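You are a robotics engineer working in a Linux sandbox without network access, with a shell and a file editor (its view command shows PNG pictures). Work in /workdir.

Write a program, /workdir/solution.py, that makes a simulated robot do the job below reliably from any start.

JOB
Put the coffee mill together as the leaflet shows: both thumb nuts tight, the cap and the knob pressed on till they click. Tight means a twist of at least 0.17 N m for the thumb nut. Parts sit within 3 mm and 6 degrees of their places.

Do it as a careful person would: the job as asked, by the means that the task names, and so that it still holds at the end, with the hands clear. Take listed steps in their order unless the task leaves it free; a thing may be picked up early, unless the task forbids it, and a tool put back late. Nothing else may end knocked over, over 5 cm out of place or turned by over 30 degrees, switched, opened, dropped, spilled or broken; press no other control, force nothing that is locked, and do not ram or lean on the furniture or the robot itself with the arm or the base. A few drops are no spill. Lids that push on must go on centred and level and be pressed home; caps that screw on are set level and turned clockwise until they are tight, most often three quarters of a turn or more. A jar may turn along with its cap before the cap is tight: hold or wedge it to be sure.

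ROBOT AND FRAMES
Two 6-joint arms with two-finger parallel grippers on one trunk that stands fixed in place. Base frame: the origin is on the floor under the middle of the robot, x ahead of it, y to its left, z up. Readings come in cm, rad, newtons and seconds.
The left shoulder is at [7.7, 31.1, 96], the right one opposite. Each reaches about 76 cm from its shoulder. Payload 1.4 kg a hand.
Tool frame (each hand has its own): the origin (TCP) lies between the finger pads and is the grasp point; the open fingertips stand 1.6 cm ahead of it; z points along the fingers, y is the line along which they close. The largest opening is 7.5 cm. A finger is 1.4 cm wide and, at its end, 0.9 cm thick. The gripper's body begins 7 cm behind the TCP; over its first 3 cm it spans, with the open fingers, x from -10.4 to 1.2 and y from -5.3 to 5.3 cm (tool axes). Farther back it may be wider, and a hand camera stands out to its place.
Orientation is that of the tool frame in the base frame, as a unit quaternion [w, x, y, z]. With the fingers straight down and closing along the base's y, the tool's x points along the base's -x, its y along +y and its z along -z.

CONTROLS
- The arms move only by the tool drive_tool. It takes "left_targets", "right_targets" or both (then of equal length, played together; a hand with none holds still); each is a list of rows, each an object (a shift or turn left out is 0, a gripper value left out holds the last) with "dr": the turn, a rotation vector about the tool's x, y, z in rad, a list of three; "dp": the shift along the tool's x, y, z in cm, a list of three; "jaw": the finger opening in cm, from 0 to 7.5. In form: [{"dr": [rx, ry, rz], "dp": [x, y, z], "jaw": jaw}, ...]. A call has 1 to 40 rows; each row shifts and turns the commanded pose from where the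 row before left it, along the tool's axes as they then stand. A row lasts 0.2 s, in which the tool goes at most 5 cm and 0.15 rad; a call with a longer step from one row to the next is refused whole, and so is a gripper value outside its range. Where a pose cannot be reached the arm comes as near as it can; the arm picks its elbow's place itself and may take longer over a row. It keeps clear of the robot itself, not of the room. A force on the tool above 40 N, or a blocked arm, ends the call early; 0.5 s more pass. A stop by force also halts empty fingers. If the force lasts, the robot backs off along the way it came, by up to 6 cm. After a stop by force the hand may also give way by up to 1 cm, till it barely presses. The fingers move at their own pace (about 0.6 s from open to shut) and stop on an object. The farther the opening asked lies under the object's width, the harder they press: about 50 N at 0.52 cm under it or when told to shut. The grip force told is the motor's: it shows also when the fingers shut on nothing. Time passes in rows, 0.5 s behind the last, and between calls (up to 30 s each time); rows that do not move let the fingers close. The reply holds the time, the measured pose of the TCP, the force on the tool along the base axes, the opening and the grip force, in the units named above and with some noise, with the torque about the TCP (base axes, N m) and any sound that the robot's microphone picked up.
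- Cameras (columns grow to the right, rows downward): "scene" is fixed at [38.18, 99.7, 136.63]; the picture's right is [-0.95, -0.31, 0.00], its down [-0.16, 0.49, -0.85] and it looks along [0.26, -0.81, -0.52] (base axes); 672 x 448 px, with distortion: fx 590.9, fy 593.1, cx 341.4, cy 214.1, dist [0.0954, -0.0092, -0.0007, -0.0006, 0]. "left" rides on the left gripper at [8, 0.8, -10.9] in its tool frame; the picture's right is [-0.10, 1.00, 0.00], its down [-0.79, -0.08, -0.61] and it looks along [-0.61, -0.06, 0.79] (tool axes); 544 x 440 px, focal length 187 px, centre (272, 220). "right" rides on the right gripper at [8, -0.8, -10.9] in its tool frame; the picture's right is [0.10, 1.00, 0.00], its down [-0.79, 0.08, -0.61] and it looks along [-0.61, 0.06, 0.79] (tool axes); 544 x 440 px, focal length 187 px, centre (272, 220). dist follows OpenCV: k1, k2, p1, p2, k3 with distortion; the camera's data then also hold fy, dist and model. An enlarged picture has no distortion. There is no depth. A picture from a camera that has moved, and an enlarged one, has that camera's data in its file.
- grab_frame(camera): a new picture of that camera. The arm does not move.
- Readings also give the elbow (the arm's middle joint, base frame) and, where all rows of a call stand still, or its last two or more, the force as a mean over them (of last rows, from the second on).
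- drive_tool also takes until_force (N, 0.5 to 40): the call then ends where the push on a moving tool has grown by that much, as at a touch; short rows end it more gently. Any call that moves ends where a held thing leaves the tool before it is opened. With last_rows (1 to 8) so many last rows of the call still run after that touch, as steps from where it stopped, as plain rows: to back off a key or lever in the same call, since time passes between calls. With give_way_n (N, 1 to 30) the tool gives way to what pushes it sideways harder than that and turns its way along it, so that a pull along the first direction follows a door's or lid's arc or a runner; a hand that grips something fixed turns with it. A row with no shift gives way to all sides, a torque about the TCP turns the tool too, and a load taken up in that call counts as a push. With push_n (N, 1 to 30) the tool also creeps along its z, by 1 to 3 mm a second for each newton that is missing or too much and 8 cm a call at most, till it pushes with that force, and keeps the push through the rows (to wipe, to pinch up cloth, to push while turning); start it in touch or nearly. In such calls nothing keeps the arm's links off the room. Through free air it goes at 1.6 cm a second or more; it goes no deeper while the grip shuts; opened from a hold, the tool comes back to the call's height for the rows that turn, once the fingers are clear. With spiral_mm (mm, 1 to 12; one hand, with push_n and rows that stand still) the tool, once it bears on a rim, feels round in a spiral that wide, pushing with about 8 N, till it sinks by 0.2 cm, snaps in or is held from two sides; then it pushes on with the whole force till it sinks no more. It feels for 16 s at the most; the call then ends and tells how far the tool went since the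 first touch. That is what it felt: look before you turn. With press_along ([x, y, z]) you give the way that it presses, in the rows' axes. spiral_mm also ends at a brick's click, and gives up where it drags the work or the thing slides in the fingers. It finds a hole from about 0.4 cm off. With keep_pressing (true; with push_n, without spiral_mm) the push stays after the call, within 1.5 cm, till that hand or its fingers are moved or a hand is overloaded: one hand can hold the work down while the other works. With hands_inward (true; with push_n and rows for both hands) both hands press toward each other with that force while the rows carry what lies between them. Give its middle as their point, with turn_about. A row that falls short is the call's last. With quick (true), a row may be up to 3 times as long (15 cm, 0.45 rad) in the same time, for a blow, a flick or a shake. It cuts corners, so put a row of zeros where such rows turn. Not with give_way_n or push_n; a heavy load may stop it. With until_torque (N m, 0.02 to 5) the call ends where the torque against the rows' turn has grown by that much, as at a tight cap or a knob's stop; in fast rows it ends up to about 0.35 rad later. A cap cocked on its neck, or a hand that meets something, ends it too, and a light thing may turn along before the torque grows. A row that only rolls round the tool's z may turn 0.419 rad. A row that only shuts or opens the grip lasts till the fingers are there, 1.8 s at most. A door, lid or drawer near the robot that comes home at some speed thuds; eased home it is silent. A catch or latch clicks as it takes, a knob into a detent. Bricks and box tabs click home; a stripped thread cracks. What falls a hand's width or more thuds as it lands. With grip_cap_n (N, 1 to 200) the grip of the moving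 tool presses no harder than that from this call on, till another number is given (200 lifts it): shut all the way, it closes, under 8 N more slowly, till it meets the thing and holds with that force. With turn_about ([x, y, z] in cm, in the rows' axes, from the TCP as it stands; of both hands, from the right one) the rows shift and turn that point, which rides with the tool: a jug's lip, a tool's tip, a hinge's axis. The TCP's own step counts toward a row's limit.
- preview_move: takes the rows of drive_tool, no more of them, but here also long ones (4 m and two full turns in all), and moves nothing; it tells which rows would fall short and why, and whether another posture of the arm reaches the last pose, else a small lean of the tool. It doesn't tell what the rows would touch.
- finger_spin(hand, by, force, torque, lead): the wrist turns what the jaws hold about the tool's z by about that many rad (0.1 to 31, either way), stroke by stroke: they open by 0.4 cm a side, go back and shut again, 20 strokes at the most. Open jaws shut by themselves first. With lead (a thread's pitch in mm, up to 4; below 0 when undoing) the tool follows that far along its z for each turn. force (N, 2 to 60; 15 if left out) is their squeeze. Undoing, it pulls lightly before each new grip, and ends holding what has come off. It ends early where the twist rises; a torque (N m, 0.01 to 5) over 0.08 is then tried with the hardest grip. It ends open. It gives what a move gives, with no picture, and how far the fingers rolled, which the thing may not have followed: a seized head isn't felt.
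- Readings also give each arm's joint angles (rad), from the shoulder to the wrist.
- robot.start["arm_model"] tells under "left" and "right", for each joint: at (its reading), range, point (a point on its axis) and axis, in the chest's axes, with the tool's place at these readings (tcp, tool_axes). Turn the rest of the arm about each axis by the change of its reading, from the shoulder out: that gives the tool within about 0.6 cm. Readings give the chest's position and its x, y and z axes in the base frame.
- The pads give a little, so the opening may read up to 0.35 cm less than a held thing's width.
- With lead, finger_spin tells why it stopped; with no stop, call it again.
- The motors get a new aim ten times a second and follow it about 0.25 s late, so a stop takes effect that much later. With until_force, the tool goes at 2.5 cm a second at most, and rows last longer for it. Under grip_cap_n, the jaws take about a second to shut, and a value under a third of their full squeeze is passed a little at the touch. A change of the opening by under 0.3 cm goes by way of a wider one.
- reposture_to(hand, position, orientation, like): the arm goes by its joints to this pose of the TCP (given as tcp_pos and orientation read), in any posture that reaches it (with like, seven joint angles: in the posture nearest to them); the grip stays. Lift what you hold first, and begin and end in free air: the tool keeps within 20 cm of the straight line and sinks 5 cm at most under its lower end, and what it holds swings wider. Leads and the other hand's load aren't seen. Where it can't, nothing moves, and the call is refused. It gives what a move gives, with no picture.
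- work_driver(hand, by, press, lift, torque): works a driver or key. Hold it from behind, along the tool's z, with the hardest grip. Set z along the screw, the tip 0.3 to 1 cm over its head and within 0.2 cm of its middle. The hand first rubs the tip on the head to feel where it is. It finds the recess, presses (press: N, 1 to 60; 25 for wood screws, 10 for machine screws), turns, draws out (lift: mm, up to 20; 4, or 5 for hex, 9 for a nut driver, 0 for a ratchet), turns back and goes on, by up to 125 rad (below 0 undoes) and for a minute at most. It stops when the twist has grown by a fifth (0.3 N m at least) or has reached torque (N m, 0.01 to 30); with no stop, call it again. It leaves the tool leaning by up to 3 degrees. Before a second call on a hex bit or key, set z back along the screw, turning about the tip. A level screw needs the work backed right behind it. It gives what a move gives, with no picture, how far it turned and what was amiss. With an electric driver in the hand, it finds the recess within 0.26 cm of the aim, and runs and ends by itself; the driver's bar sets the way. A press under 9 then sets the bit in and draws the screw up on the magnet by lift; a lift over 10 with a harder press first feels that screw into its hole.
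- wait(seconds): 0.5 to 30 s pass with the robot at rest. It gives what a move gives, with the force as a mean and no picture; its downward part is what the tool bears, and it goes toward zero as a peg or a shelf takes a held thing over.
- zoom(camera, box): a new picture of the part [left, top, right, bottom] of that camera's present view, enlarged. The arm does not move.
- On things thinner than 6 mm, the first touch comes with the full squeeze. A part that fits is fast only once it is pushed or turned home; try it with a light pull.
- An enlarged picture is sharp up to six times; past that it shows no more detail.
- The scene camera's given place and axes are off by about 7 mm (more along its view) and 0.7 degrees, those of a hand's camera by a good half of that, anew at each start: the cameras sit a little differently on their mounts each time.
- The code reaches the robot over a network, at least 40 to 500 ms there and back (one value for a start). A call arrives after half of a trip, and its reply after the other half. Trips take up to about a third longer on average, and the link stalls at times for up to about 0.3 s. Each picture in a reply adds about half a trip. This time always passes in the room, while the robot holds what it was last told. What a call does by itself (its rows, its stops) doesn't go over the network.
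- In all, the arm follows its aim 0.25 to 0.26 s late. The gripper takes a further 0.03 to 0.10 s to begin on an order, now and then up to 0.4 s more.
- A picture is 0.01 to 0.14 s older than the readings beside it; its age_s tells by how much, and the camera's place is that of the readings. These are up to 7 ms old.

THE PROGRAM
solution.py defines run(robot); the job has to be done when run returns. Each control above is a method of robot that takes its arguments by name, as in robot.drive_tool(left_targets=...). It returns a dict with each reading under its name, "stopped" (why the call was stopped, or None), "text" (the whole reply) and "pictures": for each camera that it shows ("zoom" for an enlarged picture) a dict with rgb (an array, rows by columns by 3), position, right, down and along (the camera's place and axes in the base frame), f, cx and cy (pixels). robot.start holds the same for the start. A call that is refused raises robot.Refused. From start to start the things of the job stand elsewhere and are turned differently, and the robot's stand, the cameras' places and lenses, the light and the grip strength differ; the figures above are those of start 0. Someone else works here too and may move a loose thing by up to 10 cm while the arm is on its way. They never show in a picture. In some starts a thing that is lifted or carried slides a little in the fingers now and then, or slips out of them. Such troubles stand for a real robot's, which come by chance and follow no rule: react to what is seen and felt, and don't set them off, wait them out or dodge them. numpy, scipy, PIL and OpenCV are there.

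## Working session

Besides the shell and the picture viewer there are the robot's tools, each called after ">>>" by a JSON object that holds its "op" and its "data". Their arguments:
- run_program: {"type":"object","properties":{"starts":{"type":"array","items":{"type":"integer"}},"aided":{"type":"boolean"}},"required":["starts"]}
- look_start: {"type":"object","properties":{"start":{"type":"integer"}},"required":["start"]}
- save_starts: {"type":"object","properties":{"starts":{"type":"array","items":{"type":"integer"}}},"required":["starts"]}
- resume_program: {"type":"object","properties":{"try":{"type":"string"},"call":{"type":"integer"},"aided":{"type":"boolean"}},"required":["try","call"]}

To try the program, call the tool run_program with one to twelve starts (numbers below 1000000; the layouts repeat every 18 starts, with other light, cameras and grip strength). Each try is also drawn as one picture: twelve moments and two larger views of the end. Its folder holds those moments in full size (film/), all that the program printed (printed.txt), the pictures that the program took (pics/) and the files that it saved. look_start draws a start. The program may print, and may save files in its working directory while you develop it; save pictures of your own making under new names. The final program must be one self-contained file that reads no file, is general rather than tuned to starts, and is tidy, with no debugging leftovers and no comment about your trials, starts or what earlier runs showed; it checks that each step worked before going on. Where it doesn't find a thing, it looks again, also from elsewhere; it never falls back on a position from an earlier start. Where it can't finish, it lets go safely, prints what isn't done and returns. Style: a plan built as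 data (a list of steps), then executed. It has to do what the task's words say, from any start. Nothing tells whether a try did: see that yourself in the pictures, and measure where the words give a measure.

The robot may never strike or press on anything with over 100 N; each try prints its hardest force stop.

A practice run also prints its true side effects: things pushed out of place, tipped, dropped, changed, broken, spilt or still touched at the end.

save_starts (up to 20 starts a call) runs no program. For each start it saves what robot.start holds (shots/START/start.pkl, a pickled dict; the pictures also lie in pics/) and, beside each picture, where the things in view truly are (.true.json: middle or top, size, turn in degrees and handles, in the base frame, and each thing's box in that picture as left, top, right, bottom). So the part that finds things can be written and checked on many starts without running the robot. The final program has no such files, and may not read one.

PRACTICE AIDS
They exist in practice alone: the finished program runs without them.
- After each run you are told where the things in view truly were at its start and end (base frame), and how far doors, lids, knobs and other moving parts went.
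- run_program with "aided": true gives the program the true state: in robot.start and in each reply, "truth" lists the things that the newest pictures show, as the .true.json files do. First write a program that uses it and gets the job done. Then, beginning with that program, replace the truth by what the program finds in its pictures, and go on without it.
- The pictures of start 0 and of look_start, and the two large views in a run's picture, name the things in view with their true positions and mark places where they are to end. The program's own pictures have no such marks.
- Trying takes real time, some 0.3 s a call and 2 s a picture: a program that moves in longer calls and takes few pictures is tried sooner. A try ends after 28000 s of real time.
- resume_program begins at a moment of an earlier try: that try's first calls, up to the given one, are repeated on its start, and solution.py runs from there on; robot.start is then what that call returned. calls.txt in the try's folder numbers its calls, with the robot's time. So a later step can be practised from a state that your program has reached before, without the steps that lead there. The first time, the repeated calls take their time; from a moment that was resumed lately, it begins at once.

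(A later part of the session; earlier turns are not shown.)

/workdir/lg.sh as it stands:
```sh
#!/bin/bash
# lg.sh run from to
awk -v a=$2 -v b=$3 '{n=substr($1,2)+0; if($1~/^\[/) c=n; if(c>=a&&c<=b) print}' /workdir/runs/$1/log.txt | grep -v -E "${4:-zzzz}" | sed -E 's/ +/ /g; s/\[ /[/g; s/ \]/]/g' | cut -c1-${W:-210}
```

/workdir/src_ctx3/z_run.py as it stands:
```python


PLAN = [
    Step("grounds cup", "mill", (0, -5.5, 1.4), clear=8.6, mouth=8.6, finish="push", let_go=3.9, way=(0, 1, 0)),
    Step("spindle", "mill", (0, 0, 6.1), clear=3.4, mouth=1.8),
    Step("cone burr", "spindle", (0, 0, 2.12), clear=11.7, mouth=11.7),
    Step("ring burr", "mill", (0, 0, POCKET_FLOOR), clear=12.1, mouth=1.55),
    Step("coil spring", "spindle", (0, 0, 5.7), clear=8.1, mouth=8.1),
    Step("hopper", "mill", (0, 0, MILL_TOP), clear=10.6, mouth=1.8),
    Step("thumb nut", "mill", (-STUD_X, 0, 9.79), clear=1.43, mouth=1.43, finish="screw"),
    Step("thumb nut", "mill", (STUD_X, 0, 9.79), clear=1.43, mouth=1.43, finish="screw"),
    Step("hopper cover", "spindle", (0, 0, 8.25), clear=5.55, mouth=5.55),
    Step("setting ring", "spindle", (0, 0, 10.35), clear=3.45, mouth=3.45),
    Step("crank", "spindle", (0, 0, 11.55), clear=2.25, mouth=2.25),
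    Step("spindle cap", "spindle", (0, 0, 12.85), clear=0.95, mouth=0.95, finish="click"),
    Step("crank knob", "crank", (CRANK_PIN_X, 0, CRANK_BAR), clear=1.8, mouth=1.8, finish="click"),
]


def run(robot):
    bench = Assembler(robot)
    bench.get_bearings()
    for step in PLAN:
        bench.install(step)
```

>>> {"op": "run_program", "data": {"starts": [1,6,12]}}

```text
start 1: the program ran to its end; ended at 170 s after 105 calls; force stops 0; side effects: mill drawer is still touched; picture: runs/018_start1/film.png
truly, at the start (base frame, cm): coffee mill middle [54.9, 15.1, 79.6], turned -83.0 degrees; grounds cup middle [46.3, 46.3, 76.6], turned -88.0 degrees; mill spindle middle [65.2, 33.5, 81.4], turned -88.0 degrees; cone burr middle [55.7, 33.2, 76.3], turned -88.0 degrees; coil spring middle [57.3, 42.2, 75.7], turned -88.0 degrees; ring burr middle [45.7, 32.7, 76.0], turned -88.0 degrees; bean hopper middle [64.0, -13.4, 77.2], turned -84.0 degrees; hopper cover middle [53.5, -9.4, 75.5], turned -84.0 degrees; setting ring middle [45.2, -26.6, 75.1], turned -84.0 degrees; mill crank middle [44.2, -16.9, 76.8], turned -84.0 degrees; thumb nut middle [63.6, 49.0, 75.3], turned -88.0 degrees; thumb nut middle [63.8, 42.5, 75.3], turned -88.0 degrees; spindle cap middle [54.3, -16.9, 75.3], turned -84.0 degrees; crank knob middle [55.0, -23.9, 76.3], turned -84.0 degrees; duster middle [47.4, 62.4, 74.7]; burr tray middle [53.9, 40.1, 75.1], turned -88.0 degrees
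truly, at the end (base frame, cm): coffee mill middle [54.9, 15.1, 79.6], turned -83.0 degrees; grounds cup middle [47.3, 14.3, 77.6], turned -83.0 degrees; mill spindle middle [65.2, 33.5, 81.4], turned -88.0 degrees; cone burr middle [55.7, 33.2, 76.3], turned -88.0 degrees; coil spring middle [57.3, 42.2, 75.7], turned -88.0 degrees; ring burr middle [45.7, 32.7, 76.0], turned -88.0 degrees; bean hopper middle [64.0, -13.4, 77.2], turned -84.0 degrees; hopper cover middle [53.5, -9.4, 75.5], turned -84.0 degrees; setting ring middle [45.2, -26.6, 75.1], turned -84.0 degrees; mill crank middle [44.2, -16.9, 76.8], turned -84.0 degrees; thumb nut middle [63.6, 49.0, 75.3], turned -88.0 degrees; thumb nut middle [63.8, 42.5, 75.3], turned -88.0 degrees; spindle cap middle [54.3, -16.9, 75.3], turned -84.0 degrees; crank tray middle [54.2, -16.4, 74.9], turned -84.0 degrees; burr tray middle [53.9, 40.1, 75.1], turned -88.0 degrees; mill leaflet middle [85.6, 32.4, 87.3], turned -86.0 degrees
py", line 1588, in insert
    raise Trouble(f"the {part.name} does not go in")
<run_path>.Trouble: the grounds cup does not go in

start 6: the program ran to its end; ended at 173 s after 114 calls; force stops 0; side effects: mill drawer is still touched; picture: runs/018_start6/film.png
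truly, at the start (base frame, cm): coffee mill middle [54.9, 4.8, 79.6], turned -117.0 degrees; grounds cup middle [46.3, 41.3, 76.6], turned -91.0 degrees; mill spindle middle [64.4, 27.6, 81.4], turned -91.0 degrees; cone burr middle [54.9, 27.7, 76.3], turned -91.0 degrees; coil spring middle [57.0, 36.7, 75.7], turned -91.0 degrees; ring burr middle [44.9, 27.8, 76.0], turned -91.0 degrees; bean hopper middle [64.4, -20.1, 77.2], turned -85.0 degrees; hopper cover middle [54.0, -16.0, 75.5], turned -85.0 degrees; setting ring middle [45.5, -33.1, 75.1], turned -85.0 degrees; mill crank middle [44.7, -23.4, 76.8], turned -85.0 degrees; thumb nut middle [63.6, 43.1, 75.3], turned -91.0 degrees; thumb nut middle [63.5, 36.6, 75.3], turned -91.0 degrees; spindle cap middle [54.7, -23.5, 75.3], turned -85.0 degrees; crank knob middle [55.3, -30.5, 76.3], turned -85.0 degrees; duster middle [47.4, 57.4, 74.7]; burr tray middle [53.5, 34.7, 75.1], turned -91.0 degrees
truly, at the end (base frame, cm): coffee mill middle [54.9, 4.8, 79.6], turned -117.0 degrees; grounds cup middle [47.5, 8.5, 77.5], turned -117.0 degrees; mill spindle middle [64.4, 27.6, 81.4], turned -91.0 degrees; cone burr middle [54.9, 27.7, 76.3], turned -91.0 degrees; coil spring middle [57.0, 36.7, 75.7], turned -91.0 degrees; ring burr middle [44.9, 27.8, 76.0], turned -91.0 degrees; bean hopper middle [64.4, -20.1, 77.2], turned -85.0 degrees; hopper cover middle [54.0, -16.0, 75.5], turned -85.0 degrees; setting ring middle [45.5, -33.1, 75.1], turned -85.0 degrees; mill crank middle [44.7, -23.4, 76.8], turned -85.0 degrees; thumb nut middle [63.6, 43.1, 75.3], turned -91.0 degrees; thumb nut middle [63.5, 36.6, 75.3], turned -91.0 degrees; spindle cap middle [54.7, -23.5, 75.3], turned -85.0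 degrees; crank knob middle [55.3, -30.5, 76.3], turned -85.0 degrees; burr tray middle [53.5, 34.7, 75.1], turned -91.0 degrees; crank tray middle [54.7, -23.0, 74.9], turned -85.0 degrees
py", line 1588, in insert
    raise Trouble(f"the {part.name} does not go in")
<run_path>.Trouble: the grounds cup does not go in

start 12: the program ran to its end; ended at 175 s after 102 calls; force stops 0; side effects: mill drawer is still touched; picture: runs/018_start12/film.png
truly, at the start (base frame, cm): coffee mill middle [51.2, 16.5, 79.6], turned -72.0 degrees; grounds cup middle [43.6, 50.3, 76.6], turned -91.0 degrees; mill spindle middle [61.8, 36.5, 81.4], turned -91.0 degrees; cone burr middle [52.3, 36.7, 76.3], turned -91.0 degrees; coil spring middle [54.4, 45.6, 75.7], turned -91.0 degrees; ring burr middle [42.3, 36.8, 76.0], turned -91.0 degrees; bean hopper middle [62.1, -11.1, 77.2], turned -95.0 degrees; hopper cover middle [52.6, -5.3, 75.5], turned -95.0 degrees; setting ring middle [41.2, -20.6, 75.1], turned -95.0 degrees; mill crank middle [42.1, -10.9, 76.8], turned -95.0 degrees; thumb nut middle [61.0, 52.0, 75.3], turned -91.0 degrees; thumb nut middle [60.9, 45.5, 75.3], turned -91.0 degrees; spindle cap middle [51.9, -12.8, 75.3], turned -95.0 degrees; crank knob middle [51.3, -19.7, 76.3], turned -95.0 degrees; duster middle [42.4, 67.4, 74.7]; burr tray middle [50.9, 43.7, 75.1], turned -91.0 degrees
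truly, at the end (base frame, cm): coffee mill middle [51.2, 16.5, 79.6], turned -72.0 degrees; grounds cup middle [43.7, 14.1, 77.6], turned -72.0 degrees; mill spindle middle [61.8, 36.5, 81.4], turned -91.0 degrees; cone burr middle [52.3, 36.7, 76.3], turned -91.0 degrees; coil spring middle [54.4, 45.6, 75.7], turned -91.0 degrees; ring burr middle [42.3, 36.8, 76.0], turned -91.0 degrees; bean hopper middle [62.1, -11.1, 77.2], turned -95.0 degrees; hopper cover middle [52.6, -5.3, 75.5], turned -95.0 degrees; setting ring middle [41.2, -20.6, 75.1], turned -95.0 degrees; mill crank middle [42.1, -10.9, 76.8], turned -95.0 degrees; thumb nut middle [61.0, 52.0, 75.3], turned -91.0 degrees; thumb nut middle [60.9, 45.5, 75.3], turned -91.0 degrees; spindle cap middle [51.9, -12.8, 75.3], turned -95.0 degrees; crank tray middle [52.0, -12.3, 74.9], turned -95.0 degrees; burr tray middle [50.9, 43.7, 75.1], turned -91.0 degrees
py", line 1588, in insert
    raise Trouble(f"the {part.name} does not go in")
<run_path>.Trouble: the grounds cup does not go in
```

```bash
cd /workdir; for r in 1 6 12; do W=150 ./lg.sh 018_start$r 0 900 | grep -E "feed|pick" | cut -c1-70 | tr '\n' ';'; echo; done; ls runs/018_start6/ov | tail -3; cp $(ls runs/018_start6/ov/*sight* | tail -1) v/a.jpg
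```

```text
[34 65s] pick grounds cup left score 2.01 tilt 35 heads [0.9 5.67];[58 118s] feed 4.70 [-4.1 0.7 0.2];[73 134s] feed 0.76 [-4.1 1.7 1.3];[79 141s] feed 0.68 [-3.7 1.4 -1.1];[85 148s] feed 0.70 [-4.2 0.9 0.1];[91 154s] feed 0.75 [-2.8 1. -1.5];[97 161s] feed 0.82 [-4.5 1.1 -1.5];[104 168s] feed 0.72 [-2.4 1. -1.7];
[36 61s] pick grounds cup left score 2.12 tilt 35 heads [-0.39 -26.26];[67 124s] feed 4.60 [-2.3 1.6 -0.5];[83 141s] feed 0.99 [-4.2 0.9 0.2];[89 147s] feed 1.05 [-4.4 3.4 -1.1];[95 153s] feed 1.06 [-4. 2.5 2.5];[101 160s] feed 1.04 [-4.4 1.9 -0.2];[107 166s] feed 1.07 [-3. 2.5 -3.3];[113 172s] feed 1.18 [-3.8 4.4 -0.4];
[28 64s] pick grounds cup left score 1.85 tilt 35 heads [-3.15 16.17];[53 120s] feed 4.74 [-1. -1.6 0.2];[71 140s] feed 0.91 [-3.5 -2. 2.4];[77 146s] feed 0.90 [-3. -1.5 1.7];[83 153s] feed 0.95 [-2.9 -1.6 1.];[89 160s] feed 0.95 [-3.8 -1.6 1.5];[95 167s] feed 1.05 [-2.9 -1.7 1.3];[101 174s] feed 1.03 [-2.6 -1.2 1.1];
0099_sight.jpg
0105_sight.jpg
0111_sight.jpg
```

View /workdir/v/a.jpg

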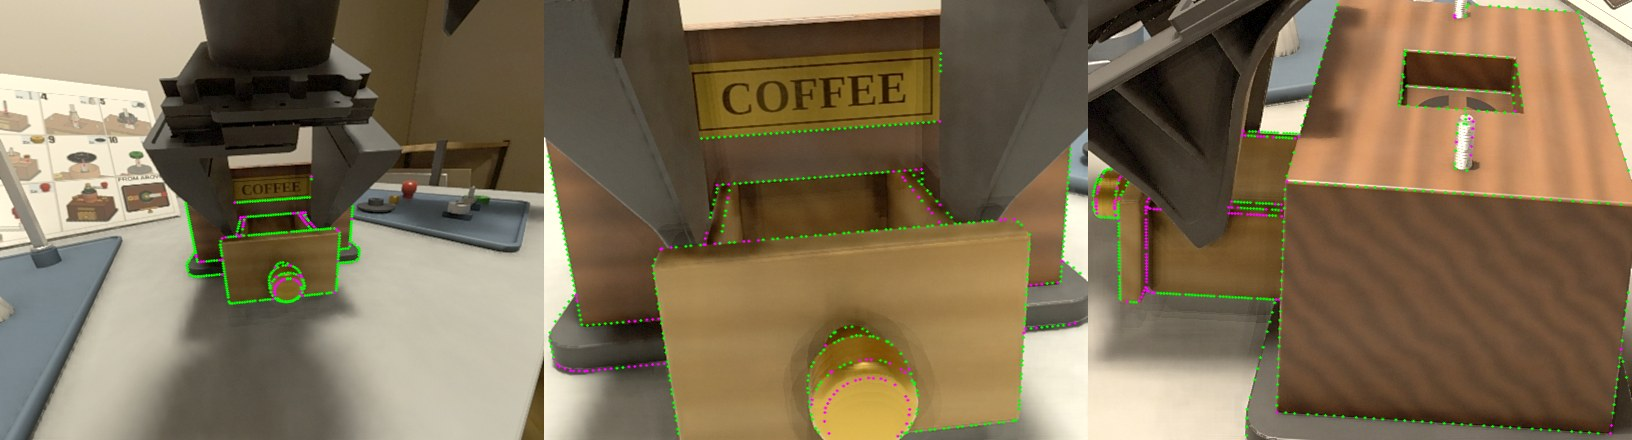

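```bash
cd /workdir; W=400 ./lg.sh 018_start1 46 73 "learn" | sed -E 's/sight.*inhand/sight/; s/guide.*//; s/sag \[[^]]*\]//' | cut -c1-150;  for r in 6 12; do W=400 ./lg.sh 018_start$r 46 83 "learn|play" | sed -E 's/sight.*inhand/sight/; s/guide.*//' | cut -c1-150 | head -9; done
```

```text
[50 106s] sight [0.23 0.01 -0.12 1.24 -0. -90.33] part [-0.07 -16.39 1.3 0. 1.24 -0.42] 
[51 110s] play left 1 at [40.34 13.22 79.29] lag [-0.13 0.72 -0.56 -0.63 0.39 -0.2]  F [-1.4 0.3 -0.6] jaw 5.69
[51 110s] settle True 1 [0.21 0.08 0.11 0.04 -0.3 0.14]
[52 111s] play left 3 at [41.43 13.37 79.31] lag [-0.28 0.77 -0.4 -0.05 -0.24 -0.37]  F [-0.7 -0.1 -0.5] jaw 5.69
[55 111s] sight [0.23 0.01 -0.11 0.29 -0.19 -90.19] part [-0.02 -14.82 1.34 0.19 0.29 -0.02] 
[56 114s] play left 1 at [41.67 13.4 79.35] lag [-0.14 0.77 -0.4 -0.46 -0.01 -0.37]  F [-1.1 0. -0.7] jaw 5.69
[56 114s] settle True 1 [0.08 -0.02 0.01 0.24 -0.01 -0.17]
[57 115s] play left 4 at [42.2 13.49 79.09] lag [-0.54 0.93 -0.87 -0.72 0.05 -0.48]  F [-3.6 1.2 1.7] jaw 5.69
[58 118s] play left 9 at [42.15 13.32 79.32] lag [-0.14 0.58 -1.31 -3.25 0.99 -0.2]  F [-4.1 0.7 0.2] jaw 5.69
[58 118s] feed 4.70 [-4.1 0.7 0.2]
[59 119s] play left 2 at [41.8 13.32 79.48] lag [0.32 -0.95 1. -0.52 0.29 -0.1]  F [1.5 0. -1.3] jaw 5.69
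[62 119s] sight [0.2 0.01 -0.1 -0. -0.03 -90.27] part [-0.1 -14.47 1.4 0.03 0. -0.04] 
[63 121s] play left 1 at [41.56 13.5 79.28] lag [0.27 -0.79 0.62 -0.52 0.29 -0.1]  F [1. 0.4 -2.1] jaw 5.69
[64 122s] play left 1 at [41.65 13.46 79.41] lag [0.24 -0.64 0.59 -0.69 0.13 -0.1]  F [0.4 -0.5 -1.] jaw 5.69
[65 123s] play left 1 at [41.65 13.48 79.43] lag [-0.09 -0.49 0.41 -0.52 -0.36 0.01]  F [0.8 -0.6 -0.8] jaw 5.69
[66 124s] play left 1 at [41.59 13.38 79.41] lag [-0.39 -0.47 0.36 -0.52 -0.53 -0.1]  F [1.3 -0.4 -0.9] jaw 5.69
[67 124s] play left 1 at [41.63 13.46 79.4] lag [-0.34 -0.48 0.36 -0.5 -0.43 0.01]  F [1. -0.3 -1.2] jaw 5.69
[67 124s] settle True 5 [0.15 0.01 -0.03 0.67 -0.13 0.38]
[68 126s] play left 4 at [42.56 13.51 79.37] lag [-0.3 1.05 -0.75 -0.14 0.48 -0.29]  F [-1.8 0.4 -0.3] jaw 5.69
[69 128s] play left 4 at [43.79 13.62 79.32] lag [-0.16 0.67 -0.44 -0.38 -0.37 -0.36]  F [-1.2 1. -0.5] jaw 5.69
[70 129s] play left 4 at [44.93 13.76 79.35] lag [-0.26 0.73 -0.41 0.02 -0.6 -0.19]  F [-0.3 -0.1 -0.4] jaw 5.69
[71 131s] play left 4 at [46. 13.86 79.35] lag [-0.26 0.87 -0.65 0.11 -0.46 -0.35]  F [-2.9 0.1 0.4] jaw 5.69
[72 132s] play left 3 at [46.03 13.89 79.45] lag [-0.63 1.45 -0.97 -1.46 -0.5 -0.18]  F [-7. 1.1 4.6] jaw 5.69
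[73 134s] play left 9 at [46.1 13.84 79.41] lag [-0.19 0.49 -1.09 -3.55 0.13 0.58]  F [-4.1 1.7 1.3] jaw 5.69
[73 134s] feed 0.76 [-4.1 1.7 1.3]
[46 105s] route right [[44.0, -13.0, 97.0]] cpu 0.5
[53 108s] sight [-0.02 -0.01 -0.01 1.22 0.34 -90.09] part [-0.02 -16.53 0.88 -0.34 1.22 -0.22] 
[54 112s] settle True 1 [-0.31 0.17 -0.18 0.31 0.15 0.24]
[58 113s] sight [-0.04 0. 0.01 0.19 -0.08 -89.95] part [-0.02 -14.81 1.32 0.08 0.19 0.16] 
[65 120s] settle True 7 [0.17 -0.04 0.02 -0.24 -0.1 -0.2]
[67 124s] feed 4.60 [-2.3 1.6 -0.5]
[71 125s] sight [-0.04 0.01 0.01 0.05 0.17 -89.9] part [0.1 -14.79 1.36 -0.17 0.05 -0.23] 
[78 132s] settle True 7 [0.17 -0.12 -0.04 0.11 0.2 -0.25]
[83 141s] feed 0.99 [-4.2 0.9 0.2]
[49 112s] sight [0.15 0. -0.19 0.35 -0.37 -90.77] part [-0.16 -14.89 1.16 0.37 0.35 0.18] 
[51 115s] settle True 2 [-0.14 -0.02 -0.02 -0.62 0.38 0.11]
[53 120s] feed 4.74 [-1. -1.6 0.2]
[57 121s] sight [0.15 -0. -0.19 0.54 -0.26 -90.63] part [-0.46 -14.79 1.14 0.25 0.54 0.31] 
[65 130s] settle False 8 [0.13 -0.05 0.05 -0.21 0.82 0.03]
[71 140s] feed 0.91 [-3.5 -2. 2.4]
[75 141s] sight [0.14 0.02 -0.19 -0.24 -0.17 -90.27] part [-0.01 -10.83 1.32 0.18 -0.24 0.62] 
[77 146s] feed 0.90 [-3. -1.5 1.7]
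[81 147s] sight [0.14 0.02 -0.19 0.35 -0.29 -90.23] part [-0.03 -11.02 1.37 0.28 0.35 0.23] 
```

```bash
cd /workdir && ls && wc -l src/*
```

```text
G1.pkl
P1.pkl
Q1.pkl
__pycache__
build.py
cal0.pkl
cal1.pkl
cal12.pkl
cal15.pkl
cal2.pkl
cal4.pkl
cal6.pkl
cal9.pkl
dev0.py
devhook.py
devlib.py
devmore.py
exp
fr_012_start3.pkl
fr_013_start3.pkl
fr_014_start14.pkl
fr_014_start3.pkl
ideal.py
kin.py
lg.sh
m1.py
m10.py
m11.py
m12.py
m13.py
m2.py
m3.py
m4.py
m5.py
m6.py
m7.py
m8.py
m9.py
mont.py
pics
plot.py
rep.py
runs
shapes0.py
shapes1.py
shapes2.py
shots
solution.py
src
src_ctx3
start0
survey.pkl
t1.py
t2.py
t3.py
t4.py
t5.py
t6.py
truth0.pkl
v
  208 src/a_geom.py
  234 src/b_fit.py
  142 src/c_parts.py
  323 src/d_arm.py
   57 src/e_search.py
  162 src/f_bench.py
  182 src/g_room.py
   58 src/h_scout.py
  118 src/i_hands.py
  174 src/j_fit.py
  143 src/k_steps.py
   34 src/z_run.py
 1835 total
```

```bash
cd /workdir && cat src/z_run.py src/k_steps.py
```

```text
# ---------------------------------------------------------------- the plan

def build_plan():
    """The leaflet's pictures in their order, as (kind of step, seat)."""
    cup = Seat("grounds cup", "mill", (0, -5.5, 1.4), clear=8.6, mouth=8.6, loose=3.9, way=(0, 1, 0), nose=(0, 8.6, 1.8))
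    nuts = [Seat("thumb nut", "mill", (x, 0, 9.85), clear=1.37, mouth=1.37, loose=0.62) for x in (-STUD_X, STUD_X)]
    return [
        ("fit", cup),
        ("push_home", cup),
        ("fit", Seat("spindle", "mill", (0, 0, 6.1), clear=3.4, mouth=1.8)),
        ("fit", Seat("cone burr", "spindle", (0, 0, 2.12), clear=11.7, mouth=11.7)),
        ("fit", Seat("ring burr", "mill", (0, 0, POCKET_FLOOR), clear=12.1, mouth=1.55)),
        ("fit", Seat("coil spring", "spindle", (0, 0, 5.7), clear=8.1, mouth=8.1)),
        ("fit", Seat("hopper", "mill", (0, 0, MILL_TOP), clear=10.6, mouth=1.8)),
        *[(action, nut) for nut in nuts for action in ("fit", "tighten")],
        ("fit", Seat("hopper cover", "spindle", (0, 0, 8.25), clear=5.55, mouth=5.55)),
        ("fit", Seat("setting ring", "spindle", (0, 0, 10.35), clear=3.45, mouth=3.45)),
        ("fit", Seat("crank", "spindle", (0, 0, 11.55), clear=2.25, mouth=2.25)),
        ("press_on", Seat("spindle cap", "spindle", (0, 0, 12.85), clear=0.95, mouth=0.95, loose=0.25)),
        ("press_on", Seat("crank knob", "crank", (CRANK_PIN_X, 0, CRANK_BAR), clear=1.8, mouth=1.8, loose=0.25)),
    ]


def execute(bench, plan):
    for action, seat in plan:
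        getattr(bench, action)(seat)


def run(robot):
    bench = Assembler(robot)
    bench.get_bearings()
    execute(bench, build_plan())


# ---------------------------------------------------------------- the kinds of step

PITCH = 0.08            # of the studs' thread
TURNING_JAW = 3.15      # the opening with which the fingers swing back round a nut
TIGHT = 0.17            # N m
TWIST_OF_JOINTS = 0.07  # what the joints' friction adds to the twist that is read


class Assembler(Fitter):
    """Each public method is a kind of step. It checks its work, and may be called again after trouble."""

    def fit(self, seat):
        """Puts a part on as far as it slides."""
        arm = self.bring(seat)
        part = arm.held
        if part.name == "crank":
            self.square_up(arm, seat)
        self.release(arm)
        self.confirm(arm, part, seat, seat.loose)
        self.settled(part, seat)

    def settled(self, part, seat):
        if part.name == "spindle":
            part.T = self.at(seat, 0) @ pose(turn=wrap(yaw_of(inv(self.at(seat, 0)) @ part.T), math.pi / 2))
        if not seat.loose:
            part.attach(self.guide(seat))

    def push_home(self, seat):
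        """Pushes the grounds cup in by its knob, with shut fingers."""
        part, way, arm = self.part_in(seat), self.way(seat), self.left
        home = finger_pose(FINGER_NOSE, apply(self.at(seat, 0), (0, -2.67, 1.6)), yaw_of(self.at(seat, 0)) + math.pi / 2, 44 * DEG)
        out = self.distance(part, seat)
        self.travel(arm, shifted(home, -way * (out + 1.5)), 0.4)
        self.orient(arm)
        arm.settle(shifted(home, -way * (out + 0.7)), 0.2, 0.4, 2, arm.T[:3, 3], way)
        part.T = self.at(seat, self.feed(arm, home, way, 5))
        arm.move(shifted(arm.T, -3 * way + 3 * UP), jaw=OPEN)
        self.confirm(arm, part, seat, 0)
        part.attach(self.mill)

    def press_on(self, seat):
        """Puts a part on its pin and presses harder and harder till it clicks."""
        arm = self.bring(seat)
        part, start = arm.held, arm.T
        for force in range(5, 33, 3):
            reply = arm.follow([start] * 2, free=False, push=-force * UP)
            LOG('press', force, self.distance(part, seat), G(gap_between(start, arm.T, part.place)), arm.force)
            if "click" in reply["text"]:
                break
        arm.relax()
        self.square_up(arm, seat)
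        self.release(arm)
        self.confirm(arm, part, seat, 0)
        if "click" not in reply["text"]:
            raise Trouble(f"the {part.name} did not click")
        part.attach(self.guide(seat))

    def square_up(self, arm, seat):
        """Turns the spindle, by the part in hand, till the crank points along the mill."""
        spindle = next(part for part in self.parts if part.name == "spindle")
        crank = next(part for part in self.parts if part.name == "crank")
        for _ in range(3):
            self.sight(arm, seat)
            error = wrap(yaw_of(self.mill.T) - yaw_of(crank.world))
            LOG('square', error / DEG)
            if abs(error) < 2 * DEG or seat.part == "spindle cap":
                return
            arm.move(turned(arm.T, error * UP, spindle.place), step=0.4, free=False)
            spindle.T = spindle.T @ pose(turn=error)

    def tighten(self, seat):
        """Runs a nut down with a light grip, stroke by stroke, then turns it with a firm one till it is tight."""
        nut = self.part_in(seat)
        strokes = [(arm, tilt, *self.stroke(arm, nut, tilt, TURNING_JAW)) for arm in self.arms for tilt in (35, 45, 55)]
        arm, tilt, high, low = max(strokes, key=lambda s: min(s[2] - s[3], 106 * DEG) - 0.3 * s[1] * DEG)
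        spare = max(0.0, high - low - 94 * DEG) / 2
        high, low, hold = high - spare, low + spare, nut.kind.hold(0, tilt)
        LOG('stroke', arm.side, tilt, high / DEG, low / DEG)

        def tool(heading):
            return pose(self.at(seat, self.distance(nut, seat))[:3, 3], heading) @ hold

        def swing(end, rate=0.14, **options):
            start = heading_of(arm.T)
            headings = np.linspace(start, end, int(abs(end - start) / rate) + 2)[1:]
            arm.follow([tool(heading) for heading in headings], free=False, **options)

        def run_down(count):
            for _ in range(count):
                swing(high, jaw=TURNING_JAW, jaw_first=True)
                try:
                    swing(low, jaw=0, jaw_first=True, grip_cap_n=12, push=-1.5 * UP)
                except Slipped:
                    return True
                nut.T = shifted(nut.T, -UP * PITCH * (high - low) / (2 * math.pi))
                LOG('  run', round(arm.twist(nut.place), 2), arm.jaw, arm.force, G(gap_between(tool(low), arm.T, nut.place))[:3])
                if arm.twist(nut.place) > 0.15:
                    return True
            return False

        def pull_tight():
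            swing(high, jaw=TURNING_JAW, jaw_first=True)
            arm.shut(36)
            twists = []
            for heading in np.arange(high - 6 * DEG, low, -6 * DEG):
                try:
                    swing(heading, 0.04)
                except Slipped:
                    LOG('slipped')
                twists.append(arm.twist(nut.place) - TWIST_OF_JOINTS)
                if sum(twist > TIGHT for twist in twists) > 4 or twists[-1] > 0.5:
                    break
            LOG('  firm', np.array(twists))
            return sum(twist > TIGHT for twist in twists) > 2 or max(twists) > 0.5

        middle = (high + low) / 2
        self.make_way(arm, [tool(high), tool(middle), tool(low)])
        nut.T = pose(nut.place, middle)
        self.reach_for(arm, nut, hold, TURNING_JAW)
        for _ in range(14):
            height = self.distance(nut, seat)
            count = int(np.clip((height - 0.05) / PITCH * 2 * math.pi / (high - low), 2, 7))
            if (run_down(count) or height < 0.08) and pull_tight():
                break
            self.gauge(arm, nut, seat)
        else:
            raise Trouble("the thumb nut does not get tight")
        arm.relax()
        swing(middle, jaw=TURNING_JAW, jaw_first=True)
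        self.withdraw(arm)
        self.confirm(arm, nut, seat, 0)
        nut.attach(self.mill)

    def gauge(self, arm, nut, seat):
        """Measures how high the nut between the fingers is, and where the hand is."""
        pictures = arm.picture(), arm.picture(nut.place + UP, 3.2)
        nut.T = self.at(seat, self.distance(nut, seat))
        priors = {arm.tool: arm.prior(), nut: (nut.T, spread([0.02, 0.02, 0.1], 0.5))}
        fit = Fit(list(itertools.product(pictures, (self.mill, nut))), priors, self.screens, 0.45)
        arm.learn(fit)
        LOG('gauge', self.distance(nut, seat), fit.match(nut))
```

```bash
cd /workdir && cat src/j_fit.py src/i_hands.py
```

```text
# ---------------------------------------------------------------- putting the mill together

@dataclass(frozen=True)
class Seat:
    """Where a part belongs. Distances are in cm along the way in, counted back from the seat."""

    part: str
    guide: str          # the thing in whose frame the position is given
    position: tuple
    clear: float        # from here on the part touches nothing
    mouth: float        # here the close fit begins
    loose: float = 0.0  # it slides as far as here, and has to be pushed, pressed or screwed on the rest of the way
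    way: tuple = (0, 0, -1)
    nose: tuple = (0, 0, 0)     # the point of the part that goes in first


class Fitter(Handler):
    """Takes parts to their seats."""

    def guide(self, seat):
        return next(body for body in self.solids if body.name == seat.guide)

    def part_in(self, seat):
        return next((part for part in self.parts if part.seat is seat), None)

    def way(self, seat):
        return self.guide(seat).world[:3, :3] @ seat.way

    def at(self, seat, distance, like=None):
        """The part's pose at a distance from its seat; of those that look the same, the one turned most like a pose."""
        T = self.guide(seat).world @ pose(np.subtract(seat.position, np.multiply(distance, seat.way)))
        if like is None:
            return T
        turn, period = yaw_of(inv(T) @ like), KINDS[seat.part].period * DEG
        return T @ pose(turn=turn - wrap(turn, period) if period else turn)

    def distance(self, part, seat):
        return float((self.at(seat, 0)[:3, 3] - part.place) @ self.way(seat))

    def sight(self, arm, seat):
        """Measures with both cameras where the held part is, and the thing that it goes on."""
        part, guide = arm.held, self.guide(seat)
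        point = apply(part.world, seat.nose) + self.way(seat) * np.clip(self.distance(part, seat) - seat.mouth - 1, -1, 1)
        radius = max(3.2, 1.1 * part.shape.reach * (part.name != "spindle"))
        marks = {part, self.mill, guide} | {body for body in self.parts if body.parent is guide and guide is not self.mill}
        pictures = [arm.picture()] + [hand.picture(point, radius + 1.5 * (hand is not arm)) for hand in self.arms]
        priors = {hand.tool: hand.prior() for hand in self.arms}
        priors[part] = self.in_hand(part, 0.15)
        if guide is not self.mill:
            priors[guide] = guide.T, spread(0.05, [1, 1, 3])
        fit = Fit(list(itertools.product(pictures, marks)), priors, self.screens, 0.45)
        for hand in self.arms:
            hand.learn(fit)
        return fit

    def present(self, arm, seat):
        """Carries the held part to just before the mouth of its seat."""
        part, obstacles = arm.held, self.obstacles(arm.held)
        like = max(part.kind.twins(self.at(seat, 0)), key=lambda T: self.comfort(
            arm, [carrying(arm, self.at(seat, d, T)) for d in (seat.loose, seat.clear + 2)], part.kind.width + 2, obstacles))

        def tool(distance):
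            return carrying(arm, self.at(seat, distance, like))

        def nose():
            return apply(part.world, seat.nose)

        self.make_way(arm, [tool(seat.loose)])
        self.travel(arm, tool(seat.clear + 2))
        self.watch(arm.other, [tool(seat.loose)])
        self.orient(arm)
        self.sight(arm, seat)
        arm.settle(tool(seat.clear + 1.6), 0.2, 0.5, 1.5, nose(), self.way(seat))
        if seat.clear > seat.mouth:
            arm.move(tool(seat.mouth + 3), step=1.5)
            arm.settle(tool(seat.mouth + 2.5), 0.15, 0.5, 1.0, nose(), self.way(seat))
        arm.move(tool(seat.mouth + 0.6), step=0.6)

    def insert(self, arm, seat):
        """Lines the held part up and slides it in. Where it catches, it draws back a little and lines it up anew."""
        part, like = arm.held, arm.held.world
        start = min(seat.mouth + 0.4, self.distance(part, seat))
        for attempt in range(7):
            self.sight(arm, seat)
            way = self.way(seat)
            aside = 0.08 * (attempt > 1) * rot(way * 2.5 * attempt) @ self.mill.T[:3, 0]

            def tool(distance):
                return shifted(carrying(arm, self.at(seat, distance, like)), aside)

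            if start > seat.mouth:
                arm.settle(tool(start), 0.07, 0.25, 1.0, apply(part.world, seat.nose), way)
                if abs(way[2]) > 0.5:
                    arm.settle(tool(max(start - 1, seat.loose)), 0.07, 0.2, 2.0, apply(part.world, seat.nose), way, tries=1)
            left = seat.loose + self.feed(arm, tool(seat.loose), way, part.kind.weight * abs(way[2]) + 2.5)
            if left < seat.mouth - 0.4:
                part.seat = seat
            if left < seat.loose + 0.3:
                return
            start = left + 0.5 if part.seat else seat.mouth + 0.4
            arm.move(tool(start + 0.2), step=0.5, free=False)
        raise Trouble(f"the {part.name} does not go in")

    @staticmethod
    def feed(arm, home, way, force):
        """Moves the tool leg by leg to a pose, pushing lightly where it is held up and at the end; tells what is left."""
        def left():
            return float((home[:3, 3] - arm.T[:3, 3]) @ way)

        while left() > 0.35:
            before = left()
            goal = max(0.15, before - 1.2)
            arm.move(shifted(home, -goal * way), step=0.45, free=False)
            if left() > goal + 0.45 or left() > before - 0.1:
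                before, across = left(), unit(np.cross(way, (1, 0.3, 0.2)))
                circle = [0.15 * rot(way * k * math.pi / 4) @ across for k in range(8)] + [np.zeros(3)]
                arm.follow([shifted(home, shift - before * way) for shift in circle], free=False, push=force * way)
                if left() > before - 0.25:
                    return left()
        arm.follow([shifted(home, -0.5 * left() * way)] * 2, free=False, push=force * way)
        return left()

    def locate(self, arm, part, seat):
        """Looks for a part that no hand holds along the way into its seat; tells how far out it is, or None."""
        self.orient(arm)
        way, shape = self.way(seat), part.shape
        far = float(np.clip(self.distance(part, seat), seat.loose, seat.clear)) + 0.6
        middle = apply(self.at(seat, far / 2), shape.middle)
        pictures = [hand.picture(middle, shape.reach + far / 2 + 0.5) for hand in self.arms]
        distances, like, results = np.arange(0, far, 0.08), part.world, []
        part.T = self.at(seat, far / 2, like)
        outlines = [outline for picture in pictures if len(outline := Outline(picture, part, self.screens)) > 10]
        scores = sum(len(outline) * outline.scores(np.outer(far / 2 - distances, way), 0.1) for outline in outlines)
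        for distance in {0.0, seat.loose, distances[np.argmax(scores)]}:
            part.T = self.at(seat, distance, like)
            fit = Fit([(picture, part) for picture in pictures], {part: (part.T, spread(0.15, 2))}, self.screens, 0.3)
            results.append((fit.match(part), part.T))
        match, part.T = max(results, key=lambda result: result[0])
        return self.distance(part, seat) if match > 0.45 else None

    def take_hold(self, part, seat):
        """Grips a part that is already on its way into its seat."""
        ways = {arm: self.ways_to_hold(arm, part, part.T, self.way(seat) * (self.distance(part, seat) - seat.loose))
                for arm in self.arms}
        grasps = [grasp for arm in self.arms if (grasp := self.best_grasp(arm, part.kind, ways[arm], ways[arm]))]
        if not grasps:
            raise Trouble(f"no hand can get at the {part.name}")
        grasp = max(grasps, key=lambda grasp: grasp.score)
        self.grip(part, grasp)
        return grasp.arm

    def bring(self, seat):
        """Slides a part into a seat, from wherever it is, and tells the arm that holds it."""
        arm = next((arm for arm in self.arms if arm.held), None)
        if arm is None and self.part_in(seat):
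            arm = self.take_hold(self.part_in(seat), seat)
        elif arm is None:
            arm = self.fetch(KINDS[seat.part], self.at(seat, seat.loose), -self.way(seat) * (seat.clear - seat.loose + 2))
        if not arm.held.seat:
            self.present(arm, seat)
        self.insert(arm, seat)
        return arm

    def confirm(self, arm, part, seat, distance):
        """Checks that a part which has been let go is within a distance of its seat."""
        found = self.locate(arm, part, seat)
        if found is None:
            self.parts.remove(part)
            raise Trouble(f"the {part.name} is not to be seen in its place")
        part.seat = seat
        if found > distance + 0.25:
            raise Trouble(f"the {part.name} is {found - distance:.1f} cm short of its place")


# ---------------------------------------------------------------- handling parts

GRIP_FORCE = 40


def carrying(arm, T):
    """The tool pose that has the held part at T."""
    return T @ inv(arm.held.T)


class Handler(Scout):
    """Picks parts up, keeps track of them in the fingers and puts them down."""

    def reach_for(self, arm, part, hold, jaw):
        """Brings the open fingers round a part, looking at it once more on the way."""
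        self.travel(arm, shifted(backed(part.T @ hold, 4.5), 1.5 * UP), OPEN if not part.seat else jaw)
        self.orient(arm)
        if self.examine(arm, part, 0.6) < 0.5:
            self.parts.remove(part)
            raise Trouble(f"the {part.name} is not where it was")
        target = part.T @ hold
        arm.move(shifted(backed(target, 1.5), 0.5 * UP), jaw=jaw, step=2)
        arm.move(shifted(target, 0.1 * UP), step=0.7)
        arm.settle(target, 0.2, 0.13, 1.5, apply(arm.T, FINGER_CORNER))

    def grip(self, part, grasp):
        arm, kind = grasp.arm, part.kind
        part.T = grasp.source
        jaw = min(kind.width + 2.6, OPEN)
        self.reach_for(arm, part, grasp.hold, jaw)
        if not -0.6 < arm.shut(GRIP_FORCE) - kind.width < 0.35:
            arm.open(jaw)
            self.withdraw(arm)
            raise Trouble(f"the fingers did not get hold of the {kind.name}")
        part.attach(arm.tool)
        arm.held = part
        part.T = shifted(part.T, (0, -apply(part.T, kind.grip)[1], 0))

    def pick(self, part, grasp, lift):
        self.grip(part, grasp)
        grasp.arm.move(shifted(grasp.arm.T, lift), step=1.2)
        self.inspect(grasp.arm)

    @staticmethod
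    def in_hand(part, slide):
        """What is known of a held part: the pads centre it and keep it parallel, but it may slide and swing between them."""
        about = part.T @ pose(part.kind.grip)
        to_tool = np.kron(np.eye(2), part.T[:3, :3])
        to_tool[:3, 3:] = np.cross(np.eye(3), about[:3, 3] - part.T[:3, 3]).T @ part.T[:3, :3]
        return part.T, to_tool.T @ spread([slide, 0.06, slide], [2, 10 * slide, 2]) @ to_tool

    def inspect(self, arm):
        """Finds from an enlarged picture how the part sits in the fingers."""
        part = arm.held
        picture = arm.picture(apply(part.world, part.shape.middle), part.shape.reach + 0.4)
        prior = self.in_hand(part, 0.25)
        fit = Fit([(picture, part)], {part: prior}, self.screens, 0.35)
        return fit.match(part)

    def release(self, arm):
        part = arm.held
        arm.relax()
        part.attach(None)
        arm.held = None
        arm.follow([arm.T], min(part.kind.width + 1.2, OPEN), free=False)
        self.withdraw(arm)

    @staticmethod
    def withdraw(arm):
        arm.move(backed(arm.T, 1.5), step=0.8, free=False)
        arm.move(shifted(backed(arm.T, 2.5), UP))
        arm.open()

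    def put_down(self, arm, T):
        self.travel(arm, carrying(arm, shifted(T, 2.5 * UP)))
        self.orient(arm)
        self.inspect(arm)
        arm.move(carrying(arm, shifted(T, 0.4 * UP)), step=1)
        arm.settle(carrying(arm, shifted(T, 0.4 * UP)), 0.5, 0.3, 1.5, arm.held.place)
        arm.follow([carrying(arm, shifted(T, 0.15 * UP)), carrying(arm, T)], free=False, push=-(1.5 + arm.held.kind.weight) * UP)
        part = arm.held
        self.release(arm)
        part.T = pose(self.on_floor(part.place)[0], yaw_of(part.T))
        self.orient(arm)
        self.examine(arm, part, 0.5)

    def fetch(self, kind, goal, way_out):
        """Gets a part into a hand that can also take it to a goal, by way of a nearer spot if need be."""
        part = self.find(kind)
        lift = UP * (3.0 if kind.name == "spindle" else 2.0)
        sources = {arm: self.ways_to_hold(arm, part, part.T, lift) for arm in self.arms}
        goals = {arm: self.ways_to_hold(arm, part, goal, way_out) for arm in self.arms}
        grasps = [grasp for arm in self.arms if (grasp := self.best_grasp(arm, kind, sources[arm], goals[arm]))]
        if not grasps:
            first, second = self.relay(part, sources, goals, lift)
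            self.pick(part, first, lift)
            self.put_down(first.arm, first.goal)
            grasps = [self.best_grasp(second, kind, self.ways_to_hold(second, part, part.T, lift), goals[second])]
        grasp = max(grasps, key=lambda grasp: grasp.score)
        self.pick(part, grasp, lift)
        return grasp.arm

    def relay(self, part, sources, goals, lift):
        """A grasp that moves the part to a spot from which an arm can take it on, and that arm."""
        kind = part.kind
        for spot in self.free_spots(part)[:8]:
            for turn in (0, 45, 90, 135) if kind.period > 90 else (0,):
                T = pose(spot, yaw_of(part.T) + turn * DEG)
                if self.room(kind.skin, [shifted(T, 0.2 * UP)], self.obstacles(part)).min() < 0.15:
                    continue
                ways = {arm: self.ways_to_hold(arm, part, T, lift) for arm in self.arms}
                for first, second in itertools.product(self.arms, repeat=2):
                    grasp = self.best_grasp(first, kind, sources[first], ways[first])
                    if grasp and self.best_grasp(second, kind, ways[second], goals[second]):
                        return grasp, second
        raise Trouble(f"no hand can take the {kind.name} to its place")
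```

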